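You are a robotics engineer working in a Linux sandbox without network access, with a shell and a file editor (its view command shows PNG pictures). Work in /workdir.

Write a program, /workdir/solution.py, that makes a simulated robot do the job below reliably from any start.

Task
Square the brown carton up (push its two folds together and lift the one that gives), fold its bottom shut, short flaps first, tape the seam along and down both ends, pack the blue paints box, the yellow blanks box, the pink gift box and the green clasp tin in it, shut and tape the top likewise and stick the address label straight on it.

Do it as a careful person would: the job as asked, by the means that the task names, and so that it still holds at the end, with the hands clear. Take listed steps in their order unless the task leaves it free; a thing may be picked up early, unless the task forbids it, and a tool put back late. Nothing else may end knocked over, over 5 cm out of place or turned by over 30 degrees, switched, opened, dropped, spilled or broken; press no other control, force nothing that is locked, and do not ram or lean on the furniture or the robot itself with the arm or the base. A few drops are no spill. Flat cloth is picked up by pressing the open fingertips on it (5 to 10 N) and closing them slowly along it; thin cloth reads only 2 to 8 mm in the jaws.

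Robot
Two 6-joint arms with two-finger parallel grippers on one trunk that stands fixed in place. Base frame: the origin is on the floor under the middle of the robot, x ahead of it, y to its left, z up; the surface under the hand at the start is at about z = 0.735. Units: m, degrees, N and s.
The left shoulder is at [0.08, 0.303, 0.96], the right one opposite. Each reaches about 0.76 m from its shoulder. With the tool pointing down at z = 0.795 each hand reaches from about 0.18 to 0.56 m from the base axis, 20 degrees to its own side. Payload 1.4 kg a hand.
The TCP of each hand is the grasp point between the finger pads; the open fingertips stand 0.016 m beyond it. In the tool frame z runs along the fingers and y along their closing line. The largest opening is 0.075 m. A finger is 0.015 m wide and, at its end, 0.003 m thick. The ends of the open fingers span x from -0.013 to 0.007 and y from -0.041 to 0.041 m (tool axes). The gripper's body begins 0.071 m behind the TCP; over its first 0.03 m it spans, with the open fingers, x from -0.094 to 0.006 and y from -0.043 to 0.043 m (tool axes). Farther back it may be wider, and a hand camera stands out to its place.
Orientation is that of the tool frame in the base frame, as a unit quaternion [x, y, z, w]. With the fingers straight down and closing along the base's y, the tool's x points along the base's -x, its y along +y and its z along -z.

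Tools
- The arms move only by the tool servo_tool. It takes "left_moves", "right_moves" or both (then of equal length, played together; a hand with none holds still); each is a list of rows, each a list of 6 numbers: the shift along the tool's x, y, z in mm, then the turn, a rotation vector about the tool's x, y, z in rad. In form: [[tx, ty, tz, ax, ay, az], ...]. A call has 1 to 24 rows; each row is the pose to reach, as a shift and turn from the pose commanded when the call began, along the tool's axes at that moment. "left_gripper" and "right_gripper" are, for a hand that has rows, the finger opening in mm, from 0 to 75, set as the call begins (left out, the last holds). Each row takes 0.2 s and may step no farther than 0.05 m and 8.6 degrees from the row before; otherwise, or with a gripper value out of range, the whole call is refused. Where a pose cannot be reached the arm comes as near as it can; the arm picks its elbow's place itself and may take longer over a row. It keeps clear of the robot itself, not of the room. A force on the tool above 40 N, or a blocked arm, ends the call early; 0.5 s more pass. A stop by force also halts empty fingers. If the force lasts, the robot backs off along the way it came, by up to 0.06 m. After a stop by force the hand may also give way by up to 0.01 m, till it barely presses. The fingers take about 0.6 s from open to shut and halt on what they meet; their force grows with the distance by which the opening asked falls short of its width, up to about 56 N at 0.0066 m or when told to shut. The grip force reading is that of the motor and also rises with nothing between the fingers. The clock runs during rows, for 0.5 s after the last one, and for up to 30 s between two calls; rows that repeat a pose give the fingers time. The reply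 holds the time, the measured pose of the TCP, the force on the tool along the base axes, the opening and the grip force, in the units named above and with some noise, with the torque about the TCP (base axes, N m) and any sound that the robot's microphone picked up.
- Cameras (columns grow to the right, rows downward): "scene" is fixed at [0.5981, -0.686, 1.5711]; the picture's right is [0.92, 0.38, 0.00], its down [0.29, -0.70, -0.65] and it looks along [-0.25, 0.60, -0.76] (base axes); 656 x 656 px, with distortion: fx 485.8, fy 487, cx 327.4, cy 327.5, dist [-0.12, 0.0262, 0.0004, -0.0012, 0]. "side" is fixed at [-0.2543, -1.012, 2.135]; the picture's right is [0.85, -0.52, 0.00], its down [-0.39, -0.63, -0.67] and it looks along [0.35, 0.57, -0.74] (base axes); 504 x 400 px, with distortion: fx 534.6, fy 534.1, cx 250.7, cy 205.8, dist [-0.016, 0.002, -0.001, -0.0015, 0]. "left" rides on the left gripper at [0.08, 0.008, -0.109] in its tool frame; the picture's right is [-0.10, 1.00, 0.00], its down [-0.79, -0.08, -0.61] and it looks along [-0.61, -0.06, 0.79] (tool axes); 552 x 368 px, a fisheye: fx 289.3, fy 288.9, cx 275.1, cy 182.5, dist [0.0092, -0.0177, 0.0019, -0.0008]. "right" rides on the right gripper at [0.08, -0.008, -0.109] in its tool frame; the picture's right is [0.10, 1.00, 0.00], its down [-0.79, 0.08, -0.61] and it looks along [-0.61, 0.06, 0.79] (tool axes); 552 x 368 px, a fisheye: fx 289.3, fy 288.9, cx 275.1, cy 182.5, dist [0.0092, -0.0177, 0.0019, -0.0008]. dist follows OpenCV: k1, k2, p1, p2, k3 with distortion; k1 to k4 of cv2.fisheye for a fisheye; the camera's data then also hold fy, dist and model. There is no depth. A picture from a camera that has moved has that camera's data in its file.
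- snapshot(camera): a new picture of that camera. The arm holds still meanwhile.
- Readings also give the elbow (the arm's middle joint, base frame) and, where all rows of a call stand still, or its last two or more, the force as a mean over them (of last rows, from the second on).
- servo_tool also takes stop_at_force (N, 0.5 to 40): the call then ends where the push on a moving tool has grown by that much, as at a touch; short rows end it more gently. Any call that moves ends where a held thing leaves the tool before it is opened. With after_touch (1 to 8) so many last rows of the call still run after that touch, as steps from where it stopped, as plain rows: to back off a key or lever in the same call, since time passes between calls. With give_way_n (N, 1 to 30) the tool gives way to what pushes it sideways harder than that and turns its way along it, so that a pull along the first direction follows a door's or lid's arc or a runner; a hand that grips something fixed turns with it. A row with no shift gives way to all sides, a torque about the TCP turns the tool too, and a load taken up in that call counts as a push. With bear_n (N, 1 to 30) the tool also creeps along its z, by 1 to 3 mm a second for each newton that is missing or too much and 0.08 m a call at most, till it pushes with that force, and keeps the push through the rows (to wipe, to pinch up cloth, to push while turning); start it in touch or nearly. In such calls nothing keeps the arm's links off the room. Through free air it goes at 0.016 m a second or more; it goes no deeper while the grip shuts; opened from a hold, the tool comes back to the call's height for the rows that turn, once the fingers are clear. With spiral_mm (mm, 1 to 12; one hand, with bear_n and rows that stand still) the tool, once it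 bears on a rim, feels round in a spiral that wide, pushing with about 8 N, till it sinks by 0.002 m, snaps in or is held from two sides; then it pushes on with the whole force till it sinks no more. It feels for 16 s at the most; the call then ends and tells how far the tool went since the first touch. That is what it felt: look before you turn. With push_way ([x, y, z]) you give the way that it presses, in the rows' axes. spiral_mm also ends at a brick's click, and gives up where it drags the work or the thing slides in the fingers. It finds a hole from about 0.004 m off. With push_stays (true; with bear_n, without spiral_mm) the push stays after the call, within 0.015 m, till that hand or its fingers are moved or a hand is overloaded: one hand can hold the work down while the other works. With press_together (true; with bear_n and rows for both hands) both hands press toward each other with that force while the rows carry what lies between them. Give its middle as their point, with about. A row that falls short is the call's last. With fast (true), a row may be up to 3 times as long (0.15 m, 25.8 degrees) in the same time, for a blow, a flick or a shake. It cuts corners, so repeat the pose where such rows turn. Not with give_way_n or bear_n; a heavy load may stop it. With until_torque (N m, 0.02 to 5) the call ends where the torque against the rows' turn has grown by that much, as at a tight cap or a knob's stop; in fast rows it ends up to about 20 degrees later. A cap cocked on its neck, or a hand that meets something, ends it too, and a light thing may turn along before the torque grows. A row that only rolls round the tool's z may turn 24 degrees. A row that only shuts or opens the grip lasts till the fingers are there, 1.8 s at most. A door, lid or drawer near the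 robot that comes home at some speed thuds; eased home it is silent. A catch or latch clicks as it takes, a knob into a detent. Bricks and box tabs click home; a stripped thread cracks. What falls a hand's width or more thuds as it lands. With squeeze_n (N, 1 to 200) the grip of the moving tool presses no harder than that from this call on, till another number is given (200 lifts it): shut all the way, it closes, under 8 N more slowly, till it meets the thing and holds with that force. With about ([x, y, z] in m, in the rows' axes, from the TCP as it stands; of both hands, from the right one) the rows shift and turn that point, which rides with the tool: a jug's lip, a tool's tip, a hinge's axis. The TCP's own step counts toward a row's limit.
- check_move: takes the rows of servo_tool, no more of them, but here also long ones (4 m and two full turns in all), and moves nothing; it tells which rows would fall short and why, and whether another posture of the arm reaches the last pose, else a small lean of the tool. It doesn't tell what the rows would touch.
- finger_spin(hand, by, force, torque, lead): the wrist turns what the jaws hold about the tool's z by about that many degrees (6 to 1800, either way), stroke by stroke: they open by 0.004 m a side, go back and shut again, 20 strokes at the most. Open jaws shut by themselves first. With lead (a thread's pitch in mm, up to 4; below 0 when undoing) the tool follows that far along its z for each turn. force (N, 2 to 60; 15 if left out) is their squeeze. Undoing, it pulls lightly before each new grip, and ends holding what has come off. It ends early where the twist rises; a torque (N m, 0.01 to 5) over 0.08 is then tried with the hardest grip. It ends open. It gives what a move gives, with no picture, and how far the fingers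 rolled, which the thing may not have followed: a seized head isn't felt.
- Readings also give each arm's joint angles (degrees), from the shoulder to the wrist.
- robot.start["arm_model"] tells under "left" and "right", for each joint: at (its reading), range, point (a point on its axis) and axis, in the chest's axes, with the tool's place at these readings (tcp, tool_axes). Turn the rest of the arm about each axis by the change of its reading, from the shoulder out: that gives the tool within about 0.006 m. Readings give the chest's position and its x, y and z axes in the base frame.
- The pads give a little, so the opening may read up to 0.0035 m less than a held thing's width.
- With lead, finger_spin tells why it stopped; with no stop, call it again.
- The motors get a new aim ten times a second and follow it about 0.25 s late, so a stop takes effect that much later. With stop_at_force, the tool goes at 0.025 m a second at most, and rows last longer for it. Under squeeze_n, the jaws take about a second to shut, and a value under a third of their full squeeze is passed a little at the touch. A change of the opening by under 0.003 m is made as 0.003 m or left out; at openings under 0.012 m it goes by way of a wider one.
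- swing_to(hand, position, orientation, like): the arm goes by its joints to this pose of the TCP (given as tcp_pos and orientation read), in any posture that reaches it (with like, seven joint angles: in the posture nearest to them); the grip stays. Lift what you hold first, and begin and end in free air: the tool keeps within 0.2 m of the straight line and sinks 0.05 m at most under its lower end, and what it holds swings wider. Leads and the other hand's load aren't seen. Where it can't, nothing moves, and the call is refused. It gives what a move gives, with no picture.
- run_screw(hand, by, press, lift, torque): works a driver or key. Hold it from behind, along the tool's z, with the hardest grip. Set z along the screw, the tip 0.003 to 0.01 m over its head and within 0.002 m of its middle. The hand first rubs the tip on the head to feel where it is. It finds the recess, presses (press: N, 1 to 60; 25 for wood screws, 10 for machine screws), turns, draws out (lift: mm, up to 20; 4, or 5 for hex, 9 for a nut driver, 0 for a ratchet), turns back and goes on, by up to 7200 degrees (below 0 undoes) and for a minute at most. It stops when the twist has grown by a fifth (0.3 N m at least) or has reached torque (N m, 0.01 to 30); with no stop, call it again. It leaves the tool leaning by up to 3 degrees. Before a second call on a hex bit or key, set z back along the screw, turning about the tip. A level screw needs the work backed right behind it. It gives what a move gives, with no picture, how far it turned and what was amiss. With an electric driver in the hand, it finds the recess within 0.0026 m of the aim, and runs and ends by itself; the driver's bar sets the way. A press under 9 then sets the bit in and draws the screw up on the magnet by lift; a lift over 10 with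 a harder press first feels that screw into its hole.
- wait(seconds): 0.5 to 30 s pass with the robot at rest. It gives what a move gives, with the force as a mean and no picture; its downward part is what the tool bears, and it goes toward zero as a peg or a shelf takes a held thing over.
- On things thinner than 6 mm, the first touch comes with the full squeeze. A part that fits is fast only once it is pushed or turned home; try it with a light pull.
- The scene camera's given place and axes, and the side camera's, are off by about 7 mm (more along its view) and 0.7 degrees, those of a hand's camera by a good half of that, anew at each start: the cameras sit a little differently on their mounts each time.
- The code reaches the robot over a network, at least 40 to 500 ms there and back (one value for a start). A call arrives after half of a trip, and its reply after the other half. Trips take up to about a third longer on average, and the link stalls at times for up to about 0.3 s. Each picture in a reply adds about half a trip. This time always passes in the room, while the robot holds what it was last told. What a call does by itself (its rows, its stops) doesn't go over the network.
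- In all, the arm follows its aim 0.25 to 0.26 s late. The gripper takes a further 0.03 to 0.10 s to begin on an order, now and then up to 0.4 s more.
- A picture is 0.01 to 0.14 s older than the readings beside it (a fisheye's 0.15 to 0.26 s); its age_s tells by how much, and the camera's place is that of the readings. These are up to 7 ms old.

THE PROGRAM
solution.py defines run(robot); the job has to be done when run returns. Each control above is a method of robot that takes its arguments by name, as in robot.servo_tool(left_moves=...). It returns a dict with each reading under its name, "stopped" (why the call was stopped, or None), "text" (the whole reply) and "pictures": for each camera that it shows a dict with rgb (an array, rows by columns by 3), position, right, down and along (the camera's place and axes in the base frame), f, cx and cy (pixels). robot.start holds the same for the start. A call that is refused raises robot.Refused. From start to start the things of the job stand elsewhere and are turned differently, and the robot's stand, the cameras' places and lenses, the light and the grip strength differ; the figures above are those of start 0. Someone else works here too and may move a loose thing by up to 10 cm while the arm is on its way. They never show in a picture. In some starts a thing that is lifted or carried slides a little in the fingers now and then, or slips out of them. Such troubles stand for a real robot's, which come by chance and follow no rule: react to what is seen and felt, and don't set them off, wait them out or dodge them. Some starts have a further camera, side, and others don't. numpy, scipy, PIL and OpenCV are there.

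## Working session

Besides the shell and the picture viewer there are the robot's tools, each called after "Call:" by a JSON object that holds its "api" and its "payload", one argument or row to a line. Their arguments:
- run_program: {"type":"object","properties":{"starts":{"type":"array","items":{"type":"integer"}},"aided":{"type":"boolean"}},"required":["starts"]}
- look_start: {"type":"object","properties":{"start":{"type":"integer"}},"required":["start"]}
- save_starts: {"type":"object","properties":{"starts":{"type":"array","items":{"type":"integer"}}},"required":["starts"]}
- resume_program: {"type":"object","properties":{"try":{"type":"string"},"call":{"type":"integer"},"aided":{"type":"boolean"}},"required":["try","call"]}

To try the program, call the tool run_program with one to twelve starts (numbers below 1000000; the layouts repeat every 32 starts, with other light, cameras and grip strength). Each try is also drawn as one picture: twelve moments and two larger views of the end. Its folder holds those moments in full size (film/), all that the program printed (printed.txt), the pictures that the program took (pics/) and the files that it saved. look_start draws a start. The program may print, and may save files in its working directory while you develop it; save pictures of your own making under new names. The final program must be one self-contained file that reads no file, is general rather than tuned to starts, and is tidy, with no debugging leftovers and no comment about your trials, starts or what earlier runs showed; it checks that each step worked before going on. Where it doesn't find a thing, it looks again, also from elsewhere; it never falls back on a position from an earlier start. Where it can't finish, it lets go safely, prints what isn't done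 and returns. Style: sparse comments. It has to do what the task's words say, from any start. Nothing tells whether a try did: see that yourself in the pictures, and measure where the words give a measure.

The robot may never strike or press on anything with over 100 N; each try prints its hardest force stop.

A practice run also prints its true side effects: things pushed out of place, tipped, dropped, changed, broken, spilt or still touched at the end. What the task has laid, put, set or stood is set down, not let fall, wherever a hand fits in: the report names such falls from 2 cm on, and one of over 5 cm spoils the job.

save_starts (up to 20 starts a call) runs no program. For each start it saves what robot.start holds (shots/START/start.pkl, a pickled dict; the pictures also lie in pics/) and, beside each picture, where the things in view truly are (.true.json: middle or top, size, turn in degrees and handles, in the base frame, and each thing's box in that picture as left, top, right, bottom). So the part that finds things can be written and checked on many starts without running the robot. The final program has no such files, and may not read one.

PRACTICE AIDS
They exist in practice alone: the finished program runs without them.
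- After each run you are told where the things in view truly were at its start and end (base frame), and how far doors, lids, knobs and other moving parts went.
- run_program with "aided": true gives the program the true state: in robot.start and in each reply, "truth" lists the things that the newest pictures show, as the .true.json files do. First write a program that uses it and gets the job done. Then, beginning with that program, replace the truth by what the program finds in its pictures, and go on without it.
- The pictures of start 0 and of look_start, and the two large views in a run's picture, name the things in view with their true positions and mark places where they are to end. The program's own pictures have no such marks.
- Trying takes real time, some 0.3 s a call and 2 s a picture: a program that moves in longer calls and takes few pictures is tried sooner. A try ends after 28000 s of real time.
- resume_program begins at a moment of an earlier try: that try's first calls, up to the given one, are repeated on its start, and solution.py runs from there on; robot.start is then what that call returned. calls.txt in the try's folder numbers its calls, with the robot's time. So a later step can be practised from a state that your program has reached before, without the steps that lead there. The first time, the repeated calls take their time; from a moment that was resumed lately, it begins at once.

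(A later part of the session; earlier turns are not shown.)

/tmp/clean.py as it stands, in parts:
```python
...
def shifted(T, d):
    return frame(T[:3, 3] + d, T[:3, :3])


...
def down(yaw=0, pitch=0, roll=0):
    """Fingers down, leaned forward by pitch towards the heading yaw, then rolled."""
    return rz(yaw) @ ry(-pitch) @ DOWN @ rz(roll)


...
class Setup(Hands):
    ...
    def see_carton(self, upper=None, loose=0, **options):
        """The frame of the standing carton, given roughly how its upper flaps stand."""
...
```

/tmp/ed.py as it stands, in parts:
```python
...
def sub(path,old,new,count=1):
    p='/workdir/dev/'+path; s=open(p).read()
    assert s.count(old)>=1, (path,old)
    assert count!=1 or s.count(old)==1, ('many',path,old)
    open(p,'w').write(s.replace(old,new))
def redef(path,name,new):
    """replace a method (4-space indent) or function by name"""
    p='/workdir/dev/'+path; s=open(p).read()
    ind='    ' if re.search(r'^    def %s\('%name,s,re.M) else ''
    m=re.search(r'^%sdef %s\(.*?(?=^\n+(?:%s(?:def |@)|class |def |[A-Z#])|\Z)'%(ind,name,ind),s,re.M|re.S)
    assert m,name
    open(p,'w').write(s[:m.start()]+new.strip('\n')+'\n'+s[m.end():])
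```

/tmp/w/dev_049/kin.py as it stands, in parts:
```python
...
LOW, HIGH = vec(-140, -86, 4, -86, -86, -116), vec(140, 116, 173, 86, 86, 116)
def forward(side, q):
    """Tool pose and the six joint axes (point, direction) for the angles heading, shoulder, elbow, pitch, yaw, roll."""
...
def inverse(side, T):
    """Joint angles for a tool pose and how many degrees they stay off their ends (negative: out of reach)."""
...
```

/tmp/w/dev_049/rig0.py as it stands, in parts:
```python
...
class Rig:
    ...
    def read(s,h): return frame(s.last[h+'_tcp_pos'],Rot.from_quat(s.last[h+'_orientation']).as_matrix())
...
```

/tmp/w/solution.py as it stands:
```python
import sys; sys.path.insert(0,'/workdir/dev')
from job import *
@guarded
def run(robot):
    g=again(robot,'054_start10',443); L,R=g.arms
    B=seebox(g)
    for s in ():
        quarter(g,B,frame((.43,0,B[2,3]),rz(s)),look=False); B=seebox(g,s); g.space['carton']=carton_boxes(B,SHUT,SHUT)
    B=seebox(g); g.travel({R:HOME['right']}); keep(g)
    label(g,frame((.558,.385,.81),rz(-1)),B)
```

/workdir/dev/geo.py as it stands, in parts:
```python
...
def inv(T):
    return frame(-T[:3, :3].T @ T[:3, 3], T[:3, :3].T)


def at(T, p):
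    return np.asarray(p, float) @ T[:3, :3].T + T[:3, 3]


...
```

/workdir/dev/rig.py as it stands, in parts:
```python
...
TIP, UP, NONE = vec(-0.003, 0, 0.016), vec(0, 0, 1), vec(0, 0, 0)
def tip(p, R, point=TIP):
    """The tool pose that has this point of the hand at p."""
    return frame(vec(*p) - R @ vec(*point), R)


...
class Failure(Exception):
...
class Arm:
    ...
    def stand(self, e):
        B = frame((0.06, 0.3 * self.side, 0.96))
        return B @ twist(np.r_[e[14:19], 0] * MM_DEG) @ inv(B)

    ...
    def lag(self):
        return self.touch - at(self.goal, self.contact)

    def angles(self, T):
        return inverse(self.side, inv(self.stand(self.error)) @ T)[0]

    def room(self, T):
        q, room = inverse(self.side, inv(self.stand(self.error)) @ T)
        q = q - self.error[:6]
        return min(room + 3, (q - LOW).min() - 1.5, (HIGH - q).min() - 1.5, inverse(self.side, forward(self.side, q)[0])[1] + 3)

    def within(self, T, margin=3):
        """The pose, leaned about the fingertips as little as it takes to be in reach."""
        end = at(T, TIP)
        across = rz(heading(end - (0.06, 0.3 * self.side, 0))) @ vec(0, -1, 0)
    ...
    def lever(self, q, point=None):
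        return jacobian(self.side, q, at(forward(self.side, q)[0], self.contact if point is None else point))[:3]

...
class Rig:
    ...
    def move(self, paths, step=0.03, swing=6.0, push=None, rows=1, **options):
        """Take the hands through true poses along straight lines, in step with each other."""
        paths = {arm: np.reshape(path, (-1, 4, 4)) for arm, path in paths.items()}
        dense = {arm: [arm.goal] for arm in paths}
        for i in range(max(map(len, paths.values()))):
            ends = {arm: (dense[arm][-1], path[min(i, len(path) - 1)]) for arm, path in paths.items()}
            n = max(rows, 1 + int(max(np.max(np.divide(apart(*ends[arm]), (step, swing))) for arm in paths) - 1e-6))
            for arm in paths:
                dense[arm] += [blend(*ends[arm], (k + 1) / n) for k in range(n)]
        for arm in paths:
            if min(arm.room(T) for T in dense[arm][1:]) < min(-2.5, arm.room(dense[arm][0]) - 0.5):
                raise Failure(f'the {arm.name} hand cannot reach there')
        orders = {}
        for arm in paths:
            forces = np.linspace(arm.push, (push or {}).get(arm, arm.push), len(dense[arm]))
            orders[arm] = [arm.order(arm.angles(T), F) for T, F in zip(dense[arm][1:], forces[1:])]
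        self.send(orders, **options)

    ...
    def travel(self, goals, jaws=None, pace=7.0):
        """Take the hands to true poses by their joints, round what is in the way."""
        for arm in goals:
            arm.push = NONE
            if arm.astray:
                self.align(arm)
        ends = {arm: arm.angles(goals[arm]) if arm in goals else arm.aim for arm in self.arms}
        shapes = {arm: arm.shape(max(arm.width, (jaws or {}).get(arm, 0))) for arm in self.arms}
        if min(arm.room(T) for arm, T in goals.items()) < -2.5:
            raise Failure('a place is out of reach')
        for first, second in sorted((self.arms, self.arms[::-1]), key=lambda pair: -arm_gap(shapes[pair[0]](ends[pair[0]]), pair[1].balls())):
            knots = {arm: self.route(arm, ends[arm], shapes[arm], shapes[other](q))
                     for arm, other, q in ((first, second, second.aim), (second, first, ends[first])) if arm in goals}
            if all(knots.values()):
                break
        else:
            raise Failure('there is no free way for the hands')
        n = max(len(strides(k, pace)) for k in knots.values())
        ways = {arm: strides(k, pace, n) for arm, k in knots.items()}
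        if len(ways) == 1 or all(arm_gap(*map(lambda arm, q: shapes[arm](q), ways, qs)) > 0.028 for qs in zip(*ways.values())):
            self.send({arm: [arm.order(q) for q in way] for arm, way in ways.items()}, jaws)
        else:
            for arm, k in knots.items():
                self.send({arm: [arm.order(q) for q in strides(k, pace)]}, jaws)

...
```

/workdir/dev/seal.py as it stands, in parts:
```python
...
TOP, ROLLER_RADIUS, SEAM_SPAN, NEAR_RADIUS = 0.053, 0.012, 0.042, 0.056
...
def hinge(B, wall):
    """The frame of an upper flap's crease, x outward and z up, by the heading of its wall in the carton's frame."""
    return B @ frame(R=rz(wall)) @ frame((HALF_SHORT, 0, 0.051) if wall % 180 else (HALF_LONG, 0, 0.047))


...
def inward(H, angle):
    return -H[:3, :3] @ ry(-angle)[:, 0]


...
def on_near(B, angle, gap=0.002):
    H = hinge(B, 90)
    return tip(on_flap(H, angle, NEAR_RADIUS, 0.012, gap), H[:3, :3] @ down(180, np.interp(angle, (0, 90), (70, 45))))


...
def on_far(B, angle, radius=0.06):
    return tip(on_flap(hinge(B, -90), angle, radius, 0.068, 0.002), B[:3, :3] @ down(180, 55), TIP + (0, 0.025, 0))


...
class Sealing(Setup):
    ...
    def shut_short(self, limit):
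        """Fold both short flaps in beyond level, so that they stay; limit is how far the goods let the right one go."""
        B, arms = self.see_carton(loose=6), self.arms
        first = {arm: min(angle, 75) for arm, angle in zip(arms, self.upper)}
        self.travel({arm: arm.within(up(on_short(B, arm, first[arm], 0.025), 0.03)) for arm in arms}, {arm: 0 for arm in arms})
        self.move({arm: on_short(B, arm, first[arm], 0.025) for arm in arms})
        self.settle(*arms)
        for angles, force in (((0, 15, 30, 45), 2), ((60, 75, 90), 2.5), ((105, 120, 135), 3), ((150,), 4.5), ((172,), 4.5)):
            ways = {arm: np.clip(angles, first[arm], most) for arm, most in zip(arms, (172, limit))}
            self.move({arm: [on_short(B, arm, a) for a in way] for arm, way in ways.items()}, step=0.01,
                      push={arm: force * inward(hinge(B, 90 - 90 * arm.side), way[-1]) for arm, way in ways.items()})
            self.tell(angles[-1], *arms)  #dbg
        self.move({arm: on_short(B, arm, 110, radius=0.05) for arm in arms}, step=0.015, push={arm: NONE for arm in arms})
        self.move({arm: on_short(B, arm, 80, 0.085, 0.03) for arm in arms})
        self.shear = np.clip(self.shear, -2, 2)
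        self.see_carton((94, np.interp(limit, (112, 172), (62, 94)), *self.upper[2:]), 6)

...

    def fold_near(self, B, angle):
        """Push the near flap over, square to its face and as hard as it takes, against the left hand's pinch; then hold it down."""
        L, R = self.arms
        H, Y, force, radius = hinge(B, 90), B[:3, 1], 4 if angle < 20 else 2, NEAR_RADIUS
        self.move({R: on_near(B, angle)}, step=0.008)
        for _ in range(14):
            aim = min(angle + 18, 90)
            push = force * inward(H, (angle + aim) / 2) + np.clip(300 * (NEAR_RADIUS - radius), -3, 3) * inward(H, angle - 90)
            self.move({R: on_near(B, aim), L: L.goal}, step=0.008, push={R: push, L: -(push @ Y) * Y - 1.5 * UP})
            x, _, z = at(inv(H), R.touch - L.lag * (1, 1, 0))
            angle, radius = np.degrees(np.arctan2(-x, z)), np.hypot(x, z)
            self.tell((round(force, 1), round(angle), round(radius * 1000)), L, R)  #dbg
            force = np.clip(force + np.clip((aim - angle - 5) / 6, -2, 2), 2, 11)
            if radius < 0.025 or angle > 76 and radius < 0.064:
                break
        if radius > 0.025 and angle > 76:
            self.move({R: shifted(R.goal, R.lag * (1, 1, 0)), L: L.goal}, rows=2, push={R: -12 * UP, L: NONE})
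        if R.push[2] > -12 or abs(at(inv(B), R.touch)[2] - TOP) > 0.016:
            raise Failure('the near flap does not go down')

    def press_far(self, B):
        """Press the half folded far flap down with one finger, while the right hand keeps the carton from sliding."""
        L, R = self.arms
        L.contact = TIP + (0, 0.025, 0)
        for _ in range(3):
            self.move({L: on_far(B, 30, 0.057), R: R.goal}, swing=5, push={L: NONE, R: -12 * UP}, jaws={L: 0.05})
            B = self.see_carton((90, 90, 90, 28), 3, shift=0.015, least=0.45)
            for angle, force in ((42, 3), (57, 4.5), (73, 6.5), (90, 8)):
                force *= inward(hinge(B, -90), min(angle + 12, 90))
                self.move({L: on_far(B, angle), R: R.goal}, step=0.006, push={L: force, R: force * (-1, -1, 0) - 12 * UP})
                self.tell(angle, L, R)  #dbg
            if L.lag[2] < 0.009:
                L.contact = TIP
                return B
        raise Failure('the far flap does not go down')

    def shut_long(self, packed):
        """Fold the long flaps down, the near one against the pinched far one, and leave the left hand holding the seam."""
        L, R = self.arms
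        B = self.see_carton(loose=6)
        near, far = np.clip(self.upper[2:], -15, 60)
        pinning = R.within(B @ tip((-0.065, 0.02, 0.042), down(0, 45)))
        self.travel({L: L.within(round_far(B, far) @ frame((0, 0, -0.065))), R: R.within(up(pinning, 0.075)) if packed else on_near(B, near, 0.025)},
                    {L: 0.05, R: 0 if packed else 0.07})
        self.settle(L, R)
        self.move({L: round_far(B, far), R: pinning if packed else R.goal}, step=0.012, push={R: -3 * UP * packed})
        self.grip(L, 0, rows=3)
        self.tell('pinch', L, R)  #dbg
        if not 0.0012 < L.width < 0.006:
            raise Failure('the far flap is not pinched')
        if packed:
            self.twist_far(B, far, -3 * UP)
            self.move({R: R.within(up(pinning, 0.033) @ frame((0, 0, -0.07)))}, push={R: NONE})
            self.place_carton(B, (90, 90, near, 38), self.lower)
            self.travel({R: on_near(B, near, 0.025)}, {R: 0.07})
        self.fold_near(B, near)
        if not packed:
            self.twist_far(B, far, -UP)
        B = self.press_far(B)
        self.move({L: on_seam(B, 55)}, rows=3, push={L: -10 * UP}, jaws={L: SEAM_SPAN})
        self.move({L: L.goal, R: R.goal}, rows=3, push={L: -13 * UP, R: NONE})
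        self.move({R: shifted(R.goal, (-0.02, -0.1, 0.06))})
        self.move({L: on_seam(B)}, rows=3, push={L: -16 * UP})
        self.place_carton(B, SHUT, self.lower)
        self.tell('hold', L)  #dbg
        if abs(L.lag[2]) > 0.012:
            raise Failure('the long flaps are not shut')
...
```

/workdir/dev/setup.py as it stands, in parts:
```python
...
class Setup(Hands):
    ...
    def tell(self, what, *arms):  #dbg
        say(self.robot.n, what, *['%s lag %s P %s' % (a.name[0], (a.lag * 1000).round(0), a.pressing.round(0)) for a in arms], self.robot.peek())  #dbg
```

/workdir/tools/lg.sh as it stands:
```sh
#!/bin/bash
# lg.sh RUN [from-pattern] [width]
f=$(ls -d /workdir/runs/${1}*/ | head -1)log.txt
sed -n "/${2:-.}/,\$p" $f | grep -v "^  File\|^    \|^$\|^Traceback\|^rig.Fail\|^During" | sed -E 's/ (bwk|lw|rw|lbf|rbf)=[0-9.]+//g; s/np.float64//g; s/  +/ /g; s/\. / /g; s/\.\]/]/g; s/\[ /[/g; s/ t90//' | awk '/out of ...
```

```bash
cd /workdir && tools/lg.sh 068_start69 "####" 170 42; ls runs/068_start69 runs/068_start69/film | head -40; grep -E "^(15[4-9]|16[0-9]|17[0-6]) " runs/068_start69/trace.txt | cut -c1-200 | head -30
```

```text
##### finding the things 0
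3 saw flat [0.398 -0.107 27.16 ] 0.88/208 err [-26.5 -14.4 -0.2]
 sighting scene [0.397 -0.107 27.049 0.001 -0.314 -0.18 ] 0.86 205
 sighting left [0.418 -0.095 28.062 0.006 -0.265 2.404] 0.94 277
 sighting left [0.422 -0.091 29.899 0.003 -0.185 1.172] 0.95 256
 sighting left [0.426 -0.092 29.709 0.006 0.003 0.158] 0.97 287
 sighting left [0.415 -0.101 27.782 0.007 -0.462 1.171] 0.89 252
 sighting left [0.424 -0.094 29.142 0.006 0.593 1.46 ] 0.97 256
 sighting left [0.415 -0.094 30.243 0.004 -1.008 1.131] 0.98 256
 sighting left [0.42 -0.091 30.217 0.006 -0.843 0.619] 0.98 244
 sighting left [0.423 -0.101 28.14 0.008 -1.463 1.31 ] 0.91 312
 sighting left [0.414 -0.101 28.023 0.005 -0.716 1.516] 0.83 255
 sighting right [0.432 -0.081 21.372 0.008 2.908 -3.41 ] 0.97 288
 sighting right [0.421 -0.07 23.486 0.017 7.396 -3.854] 0.91 222
 sighting right [0.431 -0.071 24.604 0.025 4.824 -4.502] 0.89 203
 sighting right [0.418 -0.066 23.197 -0.005 5.559 -4.086] 0.92 274
 sighting right [0.433 -0.078 23.842 0.01 2.611 -3.238] 0.95 249
 sighting right [0.439 -0.09 21.949 0 0.411 -1.983] 0.98 241
 sighting right [0.43 -0.078 24.569 0.021 3.603 -3.476] 0.91 265
 sighting right [0.433 -0.081 23.448 0.001 1.156 -3.049] 0.82 230
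 sighting right [0.419 -0.069 23.741 0.005 5.523 -3.315] 0.97 280
66 saw flat [0.398 -0.107 27.165] 0.87/206 err [-26.5 -14.4 -0.2]
 adjusted [0.409 -0.101 26.608] misses [0.5 3.7 1.4 0.9 2.7 1.7 1.4 1 1.7 1.9 1.2 0.8 1.5 1.1 0.5 1.1 0.9 0.4 1 ] prior 25.0
67 saw label [0.52 0.2 5.879] 0.98/118 err [-13.3 -12.4 -1.1]
67 saw gun [0.48 -0.333 -2.663] 0.94/178 err [-14 -6.3 -0.7]
67 saw blue [0.404 0.38 82.002] 0.86/38 err [-11.2 -12 0 ]
67 saw yellow [0.263 0.338 -65.094] 0.95/38 err [-10.8 -7.3 -2.1]
 not pink (array([0.375, 0.163, -12.707]), (0.45), 18, (0.98))
70 saw pink [0.378 0.165 -11.651] 0.83/72 err [-9.2 -6.4 -0.7]
70 saw green [0.327 -0.513 0 ] 0.98/46 err [-11.4 -4.1 0 ]
== checkpoint 70 finding the things
##### making room 70
plan [0.415 -0.02 20 ] [0.43 -0.44 65 ]
77 saw pink [0.377 0.163 -11.515] 0.87/92 err [-9.6 -8.4 -0.5]
83 took pink 0.0482 [0 -0.001 -0.002]
94 saw pink [0.532 0.338 4.808] 0.98/104 err [-3.2 -8.2 -1.2]
98 saw gun [0.474 -0.338 -2.878] 0.91/123 err [-20.7 -11.1 -0.9]
103 took gun 0.0218 [0 0.001 -0 ]
114 saw gun [0.429 -0.44 64.726] 0.77/116 err [-20.3 -10.3 -0.3]
== checkpoint 114 making room
##### squaring the carton 114
117 saw flat [0.408 -0.101 26.403] 0.89/210 err [-15 -9.4 -0.9]
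runs/068_start69:
calls.txt
ck
film
film.png
fits
log.txt
pics
printed.txt
snaps
solution.py
trace.txt

runs/068_start69/film:
00_0s.png
01_45s.png
02_88s.png
03_139s.png
04_176s.png
05_225s.png
06_299s.png
07_339s.png
08_363s.png
09_388s.png
10_410s.png
11_444s.png
154 154 square_up/stand_up/move r 5 ok q [ 77.  15. 135. -18. -51. -48.] dq [-0.3  0.1  0.1 -2.  -2.7 -1.6] push [0. 0. 0.] P [-0.8  1.  -2.7] F [ 0.3  0.5 -2.4] w 0.0026
156 156 move/send/send r 18 ok q [ 43.  24.  72.  81. -17. 112.] dq [ 0.   0.3  0.5  0.4  0.3 -1.9] push [0. 0. 0.] P [ 0.2 -0.1  1.8] F [-3.  -3.5 -3.1] w 0.0026
155 156 square_up/stand_up/move r 36 ok q [ 43.  24.  72.  81. -17. 112.] dq [ 0.   0.3  0.5  0.4  0.3 -1.9] push [0. 0. 0.] P [ 0.2 -0.1  1.8] F [-3.  -3.5 -3.1] w 0.0026
157 157 square_up/stand_up/move r 4 ok q [ 43.  28.  74.  79. -15. 111.] dq [ 0.1 -0.3  1.  -0.2  0.   0. ] push [0. 0. 0.] P [-0.1 -0.2  2. ] F [-0.8  0.3  2.2] w 0.0026
158 158 square_up/stand_up/grip r 3 ok q [ 43.  28.  74.  79. -15. 111.] dq [ 0.1 -0.2  1.  -0.6  0.  -0.3] push [0. 0. 0.] P [-0.3 -0.4  2.3] F [-0.4 -0.4  0.8] w 0.0396
159 159 attempt/withdraw/move l 3 ok q [  0. -12. 101.  78.  -0.   0.] dq [ 0.1 -0.5 -0.5  0.3  0.4  0.4] push [0. 0. 0.] P [ 0.5 -0.4 -2.8] F [-0.4  0.4  0.8] w 0.03
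160 160 attempt/withdraw/move r 3 ok q [ 43.  28.  74.  79. -15. 111.] dq [ 0.1 -0.2  1.  -0.8  0.1 -0.3] push [0. 0. 0.] P [-0.4 -0.6  2.4] F [-0.9  0.4  1.4] w 0.0516
163 163 attempt/shut_short/travel l 21 ok q [-17.   8.  93.  63. -20. -41.] dq [ 0.   0.2  0.3 -0.3  0.3  0.3] push [0. 0. 0.] P [-0.3  0.2  0.9] F [-3.3  1.2 -2.1] w 0.0
163 163 attempt/shut_short/travel r 21 ok q [12. 39. 49. 83. 28. -8.] dq [-0.2  1.4 -0.8 -0.4 -2.2  0.9] push [0. 0. 0.] P [-0.7  0.6  1.6] F [-3.2 -1.1 -3.4] w 0.0026
164 164 attempt/shut_short/move l 1 ok q [-17.   8. 100.  56. -20. -41.] dq [-0.1  0.3  0.2  0.6  0.1 -0.3] push [0. 0. 0.] P [0.4 0.2 0.9] F [ 0.3 -0.7  0.3] w 0.0
164 164 attempt/shut_short/move r 1 ok q [12. 45. 45. 87. 27. -8.] dq [ 0.1  1.1  0.  -1.7 -0.5 -0.6] push [0. 0. 0.] P [-1.  -0.9  2.4] F [-5.5 -2.5 -4.5] w 0.0026
165 165 attempt/shut_short/settle l 1 ok q [-17.   8. 100.  56. -20. -41.] dq [-0.1  0.3  0.3 -0.   0.1 -0.3] push [0. 0. 0.] P [-0.1  0.5  1.2] F [0.3 0.5 1.5] w 0.0
165 165 attempt/shut_short/settle r 1 ok q [12. 45. 45. 87. 27. -8.] dq [ 0.1  1.1 -0.1 -1.7 -0.5 -0.6] push [0. 0. 0.] P [-1.  -0.8  2.2] F [-5.9 -1.7 -4.3] w 0.0026
166 166 attempt/shut_short/settle l 2 ok q [-17.   8. 100.  56. -20. -41.] dq [-0.1 -0.2  0.5 -0.4 -0.  -0.3] push [0. 0. 0.] P [-0.2  0.4  0.5] F [-0.2  0.7 -0.9] w 0.0
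166 166 attempt/shut_short/settle r 2 ok q [12. 45. 45. 87. 27. -8.] dq [ 0.1  1.2 -1.5 -1.4 -0.7 -0.6] push [0. 0. 0.] P [-2.1 -0.8  0.5] F [-0.2  1.5 -3.9] w 0.0026
167 167 attempt/shut_short/move l 9 ok q [-24.  17.  92.  52. -17. -49.] dq [ 0.4  0.4 -0.   1.4  1.8  0.5] push [ 0.5 -1.3 -1.4] P [ 0.7 -3.  -0.8] F [-5.9  6.2 -1.5] w 0.0
167 167 attempt/shut_short/move r 9 ok q [21. 45. 50. 82. 26.  1.] dq [-0.6  0.9 -0.7  0.6 -2.8 -0.9] push [-0.5  1.3 -1.4] P [-0.9  3.5 -0.8] F [ 8.8 -1.7  1.7] w 0.0026
168 168 attempt/shut_short/move l 6 ok q [-26.  21.  97.  43. -17. -51.] dq [1.  0.3 0.4 4.1 3.8 0.7] push [ 0.  -0.  -2.5] P [ 0.8 -4.9 -2.7] F [0.3 5.6 2.8] w 0.0
168 168 attempt/shut_short/move r 6 ok q [23. 43. 62. 70. 26.  3.] dq [-1.6 -4.  -0.6  3.8 -3.5 -1.7] push [-0.   0.  -2.5] P [ 0.7  7.2 -9.7] F [ 2.7 -7.1 12.9] w 0.0026
169 169 attempt/shut_short/move l 6 ok q [-26.  24. 101.  40. -14. -50.] dq [0.5 0.8 1.  2.7 2.3 0.9] push [-0.8  2.  -2.1] P [-0.  -0.3  0.5] F [-3.8  2.8 -1.1] w 0.0
169 169 attempt/shut_short/move r 6 ok q [23. 44. 68. 63. 21.  3.] dq [-3.  -6.3 -2.7  7.6  2.3 -0.1] push [ 0.8 -2.  -2.1] P [  3.2   9.8 -24.3] F [ -2.7 -10.9  27.4] w 0.0026
170 170 attempt/shut_short/move l 3 ok q [-29.  31.  90.  53.  -6. -51.] dq [ 1.1 -0.5  0.9  4.3  3.3  1.1] push [-1.4  3.6 -2.2] P [-0.6 -1.2 -3. ] F [-4.   3.1  1.3] w 0.0
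170 170 attempt/shut_short/move r 3 ok q [26. 44. 68. 63.  8.  6.] dq [-1.7 -1.7 -1.4  0.2 -2.4 -2.4] push [ 1.4 -3.6 -2.2] P [ 0.2  1.  -9.5] F [-2.5 -3.4  8. ] w 0.0029
171 171 attempt/shut_short/move l 3 ok q [-32.  42.  74.  72.   5. -54.] dq [0.8 0.4 1.5 3.9 2.5 1.3] push [-1.6  4.1 -0.6] P [ 0.4 -0.1  2.8] F [-3.8  3.4 -0.9] w 0.0
171 171 attempt/shut_short/move r 3 ok q [ 31.  46.  66.  65. -10.   9.] dq [-1.3 -2.2 -1.4  0.3  2.5 -0.9] push [ 1.6 -4.1 -0.6] P [ 1.4 -3.  -7.4] F [-2.6 -3.1  8.5] w 0.0029
172 172 attempt/shut_short/move l 6 ok q [-25.  21. 101.  39. -17. -50.] dq [1.  0.  0.4 5.7 4.2 1.5] push [0. 0. 0.] P [ 2. -6. -1.] F [2.6 2.6 1.8] w 0.0
172 172 attempt/shut_short/move r 6 ok q [22. 43. 65. 67. 26.  3.] dq [-1.6 -0.  -0.8 -0.5 -7.5 -2.7] push [0. 0. 0.] P [-2.5  5.3  1.5] F [ 2.2 -4.4 -2.2] w 0.0026
173 173 attempt/shut_short/move l 4 ok q [-22.  13.  87.  62. -18. -46.] dq [-0.2 -0.4  0.1 -1.4  0.5 -0.2] push [0. 0. 0.] P [-0.8  0.9  0.7] F [-0.6 -0.5 -1.9] w 0.0
173 173 attempt/shut_short/move r 4 ok q [17. 41. 46. 85. 27. -2.] dq [ 0.1 -0.3  0.1 -1.7 -1.4 -0.3] push [0. 0. 0.] P [-1.2 -0.5  1.6] F [-5.9 -0.9 -2. ] w 0.0026
176 176 travel/send/send r 14 ok q [-90. -12. 101.  78.   0.  -0.] dq [ 0.4  0.1  0.5 -1.6  1.9  1.6] push [0. 0. 0.] P [-2.3  1.3  1.6] F [ 0.4 -2.3  2.7] w 0.0026
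```

```bash
cd /workdir && cat dev/kin.py && cat tools/dry.py && cat tools/oracle_more.py | head -80
```

```text
from geo import *

UPPER, FORE, CRANK, NECK = 0.264, 0.2522, 13.76, 0.074
WRIST = vec(-0.044, 0, -0.1664)
LOW, HIGH = vec(-140, -86, 4, -86, -86, -116), vec(140, 116, 173, 86, 86, 116)


def forward(side, q):
    """Tool pose and the six joint axes (point, direction) for the angles heading, shoulder, elbow, pitch, yaw, roll."""
    base = vec(0.06, 0.3 * side, 0.96)
    H = rz(q[0])
    n = H[:, 1]
    shoulder = base + 0.02 * H[:, 0]
    elbow = shoulder + UPPER * (H @ ry(q[1]))[:, 2]
    knuckle = elbow + FORE * (H @ ry(q[1] + q[2] - CRANK))[:, 2]
    N = H @ ry(q[1] + q[2] + q[3])
    wrist = knuckle + NECK * N[:, 2]
    R = N @ rx(-q[4]) @ rz(q[5])
    points = np.array([base, shoulder, elbow, knuckle, wrist, wrist])
    axes = np.array([(0, 0, 1), n, n, n, -N[:, 0], R[:, 2]])
    return frame(wrist - R @ WRIST, R), points, axes


def inverse(side, T):
    """Joint angles for a tool pose and how many degrees they stay off their ends (negative: out of reach)."""
    w = at(T, WRIST) - vec(0.06, 0.3 * side, 0.96)
    h = heading(w)
    H = rz(h)
    R, w = H.T @ T[:3, :3], H.T @ w
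    pitch = np.degrees(np.arctan2(R[0, 2], R[2, 2])) % 360
    pitch -= 360 * (pitch > 300)
    yaw = np.degrees(np.arcsin(np.clip(R[1, 2], -1, 1)))
    roll = np.degrees(np.arctan2(R[1, 0], R[1, 1]))
    a, b = w[0] - 0.02 - NECK * np.sin(np.radians(pitch)), w[2] - NECK * np.cos(np.radians(pitch))
    c = (a * a + b * b - UPPER ** 2 - FORE ** 2) / (2 * UPPER * FORE)
    bend = np.arccos(np.clip(c, -1, 1))
    shoulder = np.degrees(np.arctan2(a, b) - np.arctan2(FORE * np.sin(bend), UPPER + FORE * np.cos(bend)))
    elbow = np.degrees(bend) + CRANK
    q = vec(h, shoulder, elbow, pitch - shoulder - elbow, yaw, roll)
    room = min((q - LOW).min(), (HIGH - q).min(), (0.96 - c) * 150)
    return q, room


def joints_of(side, read):
    return vec(-side * read[0], read[1], read[3], read[4], side * (read[5] - 90), -side * read[6])


def jacobian(side, q, point=None):
    T, P, A = forward(side, q)
    return np.hstack([np.cross(A, (T[:3, 3] if point is None else point) - P), A]).T
"""kinematic dry run with ideal tracking and an oracle for the eyes: dry.py module Class 'statements' [layouts]"""
import sys,os,importlib; sys.path.insert(0,'/workdir/dev'); os.makedirs('/tmp/dry',exist_ok=True); os.chdir('/tmp/dry')
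from vt import *
import harness,traceback
M=importlib.import_module(sys.argv[1]); globals().update({k:v for k,v in vars(M).items() if not k.startswith('__')})
LAY=pickle.load(open('/workdir/dev/layouts.pkl','rb'))
class Dry:
    class Refused(Exception): pass
    def __init__(s,n): s.start=start(n); s.n=0; s.rows=0; s.w={}; s.low={}
    def reading(s):
        r=dict(stopped=None,text='heard: rip, snap')
        for a in s.g.arms:
            q=a.aim; T=forward(a.side,q)[0]; n=a.name
            r.update({n+'_tcp_pos':T[:3,3],n+'_orientation':Rot.from_matrix(T[:3,:3]).as_quat(),n+'_joint angles':[-a.side*q[0],q[1],0,q[2],q[3],90+a.side*q[4],-a.side*q[5]],n+'_grip_width':s.w.get(n,.07),n+'_ft_force':(0,0,0)})
        return r
    def servo_tool(s,**k):
        s.n+=1; s.rows+=2.5+max(len(k.get(n+'_moves',())) for n in ('left','right'))
        who='/'.join([x.name for x in traceback.extract_stack() if x.name not in ('<module>','attempt','send','move','travel','settle','bear','grip','servo_tool','call','<genexpr>','<listcomp>')][-1:])
        for a in s.g.arms:
            if a.name+'_gripper' in k: s.w[a.name]=max(k[a.name+'_gripper']/1000,s.g.expect)
            if a.name+'_moves' in k:
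                b=a.balls(); fixed=[x for n in ('wall','board','label') for x in s.g.space[n]]
                for what,gap,lim in (('fixed',clearance(fixed,b),0.004),('trunk',clearance(Space().boxes(),b),-.012),('arm',arm_gap(b,s.g.other(a).balls()),-.01),('room',a.room(a.goal)/1000,-.001)):
                    if gap<lim: key=f'{who}:{a.name[0]}:{what}'; s.low[key]=min(s.low.get(key,1),round(gap*1000))
        return s.reading()
    def wait(s,**k): return s.reading()
    def peek(s): return ''
    def gun(s,*a): return ''
class Oracle(getattr(M,sys.argv[2])):
    expect=.002
    def look(s,name): return None
    def refit(s,name,pics,x,shift): return x
    def note_down(s,name,x,*a): return True
    def search(s,*a): pass
    def check_on(s,*a): pass
    def withdraw(s,arms): s.robot.low['FAIL '+' '.join(traceback.format_exc().split('\n')[-2].split()[1:])+'@'+'/'.join(f.name for f in traceback.extract_tb(sys.exc_info()[2])[1:3])]=1
    def take(s,arm,name,hold):
        s.expect=M.GRIP_WIDTH[name]-.001
        try: super().take(arm,name,hold)
        finally: s.expect=.002
    def watch(s,shape,x,*a,**k): return np.array(x,float)
    def see_tube(s):
        x=np.r_[s.seen['flat'],0,M.OPEN]; s.space['flat']=carton_bulk(tube(x),OPEN,OPEN); s.stand_aside(filling(s.space['flat'])[:,:3],s.arms); return x
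    def __getattr__(s,n): raise AttributeError(n)
exec(open('/workdir/tools/oracle_more.py').read())
for n in map(int,sys.argv[4:]) if sys.argv[4:] else range(32):
    d=Dry(n); g=d.g=Oracle(d); seen,space,g.near,g.right,g.left=LAY[n]; g.seen=dict(seen); g.space.update(space); t=time.time(); err=''
    for a in g.arms: a.error=a.error*0; a.aim=vec(0,-12,101,78,0,0)
    for a in g.arms: a.note(d.reading()); a.rebase()
    try: exec(sys.argv[3])
    except Exception: err=traceback.format_exc()[-(700 if sys.argv[4:] else 0):] if sys.argv[4:] else 'EXC '+traceback.format_exc().split('\n')[-2]+'@'+'/'.join(f.name for f in traceback.extract_tb(sys.exc_info()[2])[2:5])
    print(n,'%ds/%ds'%(d.rows*.2,time.time()-t),*[f'{k}={v}' for k,v in d.low.items()],err,flush=True)
def _tube(s):
    x=np.r_[s.seen['flat'],0 if getattr(s.__dict__.get('robot'),'raised',0) else -88,M.OPEN]; s.robot.raised=1
    s.space['flat']=carton_bulk(tube(x),OPEN,OPEN); s.stand_aside(filling(s.space['flat'])[:,:3],s.arms); return x
Oracle.see_tube=_tube
def _flaps(s):
    s.stand_aside(filling(s.space['carton'])[:,:3],s.arms); return s.box
Oracle.see_flaps=_flaps
def _posture(s):
    k=s.robot.__dict__.setdefault('posture',[180,-90,0]); roll=k.pop(0); x=np.r_[s.box[:2,3],heading(s.box[:3,0])]
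    if roll==-90: x[:2]+=(rz(x[2])@vec(0,-.006,0))[:2]
    s.stand_aside(filling(s.space['carton'])[:,:3],s.arms)
    s.place_carton(planar(x)@frame(M.POSTURES[roll]*UP,rx(roll)),OPEN,SHUT); return roll,x
Oracle.see_posture=_posture
Oracle.push_folds=lambda s,C:s.bear({a:-2*UP for a in s.arms})
Arm.pressing=property(lambda a:a.push*2)
_plain=Oracle.peer
Arm.touch=property(lambda a:at(a.pose,a.contact)+(a.push*(1,1,0)*.004 if a.held=='gun' and np.linalg.norm(a.push)>3 else 0))
Oracle.taped=lambda s,stop:True
Oracle.see_label=lambda s:None
Dry.swing_to=lambda s,**k:s.reading()
Oracle.lies_inside=lambda s,n:True
M.from_above=lambda *a:(np.zeros(1),np.ones(1))
```

```bash
cd /workdir && grep -E "^(47[6-9]|48[0-2]) " runs/068_start76/trace.txt | cut -c1-190; tools/lg.sh 068_start76 "checkpoint.*green" 200 14; cat tools/ed.py; tools/lg.sh 068_start93 "#### packing" 200 30
```

```text
476 476 attempt/stow/move r 9 ok q [ 42.  55.  53.  75.  12. -70.] dq [-0.   0.1  0.2 -0.   0.1 -0.1] push [0. 0. 0.] P [0.1 0.1 0.8] F [-3.3 -3.9 -1. ] w 0.0456
477 477 attempt/stow/settle r 1 ok q [ 42.  55.  53.  75.  12. -70.] dq [-0.   0.1  0.2 -0.   0.1 -0. ] push [0. 0. 0.] P [0.1 0.1 0.7] F [-3.7 -3.6 -1.6] w 0.0456
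478 478 attempt/stow/move r 9 ok q [ 42.  60.  63.  60.  12. -70.] dq [ 0.1 -0.8 -0.3 -0.7  0.2  0.3] push [0. 0. 0.] P [-0.3 -0.5 -1.6] F [ 0.4 -0.7  1.8] w 0.0456
479 479 attempt/stow/grip r 3 ok q [ 42.  60.  63.  60.  12. -70.] dq [ 0.1 -0.8 -0.2 -1.2  0.2  0.3] push [0. 0. 0.] P [-0.5 -0.7 -0.4] F [-1.1 -0.8  2.8] w 0.0564
480 480 attempt/stow/move r 12 ok q [ 41.  39.  55.  71.  10. -71.] dq [ 0.1 -0.7  0.5 -0.1  0.  -0.2] push [0. 0. 0.] P [ 0.1 -0.1 -0.1] F [3.5 3.7 2.1] w 0.0564
== checkpoint 481 green
== checkpoint 481 packing
##### shutting and taping the top 481
482 carton [0.432 -0.004] [113 -0 1 -1 2 -1] 0.94/120 shown 0.74 | C[0.501, 0.023, 0.787] y-67 bbfk=90.1
483 carton [0.431 -0.005] [112 0 1 -6 2 -3] 0.94/121 shown 0.75 | C[0.501, 0.023, 0.787] y-67 bbfk=90.1
488 45 l lag [-4 7 -2] P [1 -3 -2] r lag [2 -10 4] P [-1 4 -3] 
489 90 l lag [-1 -0 -1] P [0 1 -1] r lag [-2 -1 -0] P [0 -0 -2] 
490 135 l lag [-1 0 -2] P [-1 2 -1] r lag [-2 0 -1] P [1 -1 -2] 
491 150 l lag [-6 9 -5] P [-1 3 1] r lag [-2 -0 -2] P [1 -2 -3] 
492 172 l lag [-5 4 -1] P [-1 3 2] r lag [-2 0 -2] P [1 -2 -3] 
495 carton [0.43 -0.007] [113 0 94 62 2 -5] 0.88/61 shown 0.42 | C[0.501, 0.021, 0.787] y-67 bbfk=90 ltf=91.9 rtf=64.9
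497 carton [0.43 -0.007] [113 0 90 65 2 -3] 0.94/154 shown 0.99 | C[0.501, 0.021, 0.787] y-67 ltf=91.9 rtf=64.9
== checkpoint 497 short
 flaps 2,-3:0.94/154 2,25:0.77/117 25,-3:0.83/133 24,25:0.65/96
import re,sys
def sub(path,old,new,count=1):
    p='/workdir/dev/'+path; s=open(p).read()
    assert s.count(old)>=1, (path,old)
    assert count!=1 or s.count(old)==1, ('many',path,old)
    open(p,'w').write(s.replace(old,new))
def redef(path,name,new):
    """replace a method (4-space indent) or function by name"""
    p='/workdir/dev/'+path; s=open(p).read()
    ind='    ' if re.search(r'^    def %s\('%name,s,re.M) else ''
    m=re.search(r'^%sdef %s\(.*?(?=^\n+(?:%s(?:def |@)|class |def |[A-Z#])|\Z)'%(ind,name,ind),s,re.M|re.S)
    assert m,name
    open(p,'w').write(s[:m.start()]+new.strip('\n')+'\n'+s[m.end():])
##### packing 392
393 carton [0.442 -0.005] [113 0 1 1 0 -1] 0.94/135 shown 0.99 | C[0.522, 0.025, 0.787] y-67
398 saw blue [0.472 0.352 1.704] 0.99/96 err [-8.5 1.1 -0.3]
404 took blue 0.0448 [0.001 -0.001 0 ]
406 carton [0.442 -0.005] [113 0 1 1 0 -1] 0.93/135 shown 0.99 | C[0.522, 0.025, 0.787] y-67 fbf=90.4
 [407] servo_tool stopped in row 6 (left hand): the held thing left the tool; the commanded pose is now the measured one []
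NameError: name 'say' is not defined
real time 758
```

```bash
cd /workdir && cp -r dev old/dev5 && cat > /tmp/e1.py <<'EOF'
exec(open('/workdir/tools/ed.py').read())
sub('kin.py',"bend = np.arccos(np.clip(c, -1, 1))","bend = np.arccos(np.clip(c, -1, 0.985))")
redef('rig.py','angles','''
    def angles(self, T):
        """The link angles for a pose; where the wrist's range ends, the upper joints keep the point of contact in place."""
        T = inv(self.stand(self.error)) @ T
        q, low, high = inverse(self.side, T)[0], LOW + 1.5 + self.error[:6], HIGH - 1.5 + self.error[:6]
        for _ in range(3 * np.any((q < low) | (q > high))):
            q = np.clip(q, low, high)
            J, miss = self.lever(q)[:, :3], at(T, self.contact) - at(forward(self.side, q)[0], self.contact)
            q[:3] += np.degrees(np.linalg.solve(J.T @ J + 1e-3 * np.eye(3), J.T @ miss))
        return np.clip(q, low, high)
''')
sub('rig.py',"< min(-2.5, arm.room(dense[arm][0]) - 0.5):","< -10:")
sub('rig.py',"for arm, T in goals.items()) < -2.5:","for arm, T in goals.items()) < -10:")
redef('seal.py','fold_near','''
    def fold_near(self, B, angle):
        """Push the near flap over, square to its face and as hard as it takes, against the left hand's pinch; then hold it down."""
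        L, R = self.arms
        H, Y, force, radius = hinge(B, 90), B[:3, 1], 4 if angle < 20 else 2, NEAR_RADIUS
        self.move({R: on_near(B, angle)}, step=0.008)
        for _ in range(14):
            aim, way = min(angle + 18, 90), inward(H, angle + np.interp(angle, (15, 50), (-5, 9)))
            ahead = at(on_near(B, angle), TIP) + way * np.radians(aim - angle) * NEAR_RADIUS
            push = force * way + np.clip(np.interp(angle, (30, 60), (70, 300)) * (NEAR_RADIUS - radius), -3, 3) * inward(H, angle - 90)
            self.move({R: tip(ahead, on_near(B, aim)[:3, :3]), L: L.goal}, step=0.008, rows=2, push={R: push, L: -(push @ Y) * Y - 1.5 * UP})
            x, _, z = at(inv(H), R.touch - L.lag * (1, 1, 0))
            angle, radius = np.degrees(np.arctan2(-x, z)), np.hypot(x, z)
            self.tell((round(force, 1), round(angle), round(radius * 1000)), L, R)  #dbg
            force = np.clip(force + np.clip((aim - angle - 5) / 6, -2, 2), 2, 11)
            if radius < 0.025 or angle > 76 and radius < 0.064:
                break
        if radius > 0.025 and angle > 76:
            self.move({R: shifted(on_near(B, 90), (R.touch - at(on_near(B, 90), TIP)) * (1, 1, 0)), L: L.goal}, rows=2, push={R: -12 * UP, L: NONE})
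        if R.push[2] > -12 or abs(at(inv(B), R.touch)[2] - TOP) > 0.016:
            raise Failure('the near flap does not go down')
''')
redef('seal.py','press_far','''
    def press_far(self, B, angle):
        """Press the half folded far flap down with one finger, while the right hand keeps the carton from sliding."""
        L, R = self.arms
        L.contact = TIP + (0, 0.025, 0)
        self.move({L: on_far(B, 30, 0.057), R: R.goal}, swing=5, push={L: NONE, R: -12 * UP}, jaws={L: 0.05})
        B = self.see_carton((90, 90, 90, max(28, angle - 5)), 4, shift=0.025, least=0.45)
        for angle, force in ((42, 3), (57, 4.5), (73, 6.5), (90, 8)):
            force *= inward(hinge(B, -90), min(angle + 12, 90))
            self.move({L: on_far(B, angle), R: R.goal}, step=0.006, push={L: force, R: force * (-1, -1, 0) - 12 * UP})
            self.tell(angle, L, R)  #dbg
        if L.lag[2] > 0.007:
            # The flap's edge may be resting on the right hand's fingertips.
            self.move({L: L.goal, R: shifted(R.goal, 0.012 * B[:3, 1])}, rows=4, push={L: -10 * UP - B[:3, 1], R: 3.5 * B[:3, 1] - 11 * UP})
            self.move({L: L.goal, R: shifted(R.goal, R.lag * (1, 1, 0))}, rows=2, push={L: -10 * UP, R: -13 * UP})
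            self.tell('room', L, R)  #dbg
        if L.lag[2] > 0.017:
            raise Failure('the far flap does not go down')
        L.contact = TIP
        return B
''')
sub('seal.py',"B = self.press_far(B)","B = self.press_far(B, far)")
sub('seal.py',"{L: 0.05, R: 0 if packed else 0.07})","{L: 0.05 if far < 25 else 0.03, R: 0 if packed else 0.07})")
sub('seal.py',"""            self.tell(angles[-1], *arms)  #dbg
""","""            self.tell(angles[-1], *arms)  #dbg
            if max(np.linalg.norm(arm.lag) for arm in arms) > 0.034:
                raise Failure('a short flap does not go down')
""")
EOF
python3 /tmp/e1.py && for r in runs/06[3-8]*; do grep -H -E "^[0-9]+ (45|135|150|172) l lag" $r/log.txt | grep -v "^.*:1[0-3][0-9] " | python3 -c "
import sys,re,numpy as np
o=[]
for l in sys.stdin:
    v=[np.linalg.norm([float(x) for x in m.split()]) for m in re.findall(r'lag \[([^\]]*)\]',l)]; o.append(round(max(v)))
print('$r',o)"; done; (python3 tools/dry.py work Job "$(cat /tmp/all.txt)" 0 5 7 | cut -c1-300)
```

```text
runs/063_start58 []
runs/064_start58 [9, 7, 12, 5]
runs/065_start64 [29, 10, 3, 10, 8, 11, 5, 12, 5]
runs/065_start71 [24, 8, 9, 8, 9]
runs/065_start76 [8, 3, 9, 7]
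runs/066_start0 []
runs/067_start0 []
runs/068_start69 [15, 64, 30, 29]
runs/068_start71 [22, 8, 13, 6, 9]
runs/068_start76 [9, 3, 10, 7, 11, 2, 12, 6]
runs/068_start93 [20, 8, 3, 9, 8]
0 892s/12s peel_label:l:fixed=-2 
5 959s/12s stand_up:r:trunk=-20 peel_label:l:fixed=-2 
7 884s/11s peel_label:l:fixed=-2 
```

```bash
cd /workdir && sed -i 's/for arm in arms) > 0.034:/for arm in arms) > 0.03:/' dev/seal.py && python3 tools/build.py dbg && cat solution.py && cat tools/st.sh
```

```text
import sys; sys.path.insert(0,'/workdir/dev')
import work
from harness import guarded
run=guarded(work.run)
#!/bin/bash
for d in /workdir/runs/${1}*/; do echo "== $(basename $d)"; grep "^!!\|FAILED\|real time\|^STOP\|  label\|  feeder\|  not \|leant\|^slide" $d/log.txt | cut -c1-${2:-150} | uniq -c | head -${3:-16}; grep "  inside" $d/log.txt | awk '{printf "%s %d ",$2,$3}'; grep -E "^[0-9]+ carton" $d/log.txt | grep -m1 -oE "\[ *-?[0-9]+\. +-?[0-9]+\. +0\. +0\. +0\. +0\.\]" >/dev/null; echo; done
```

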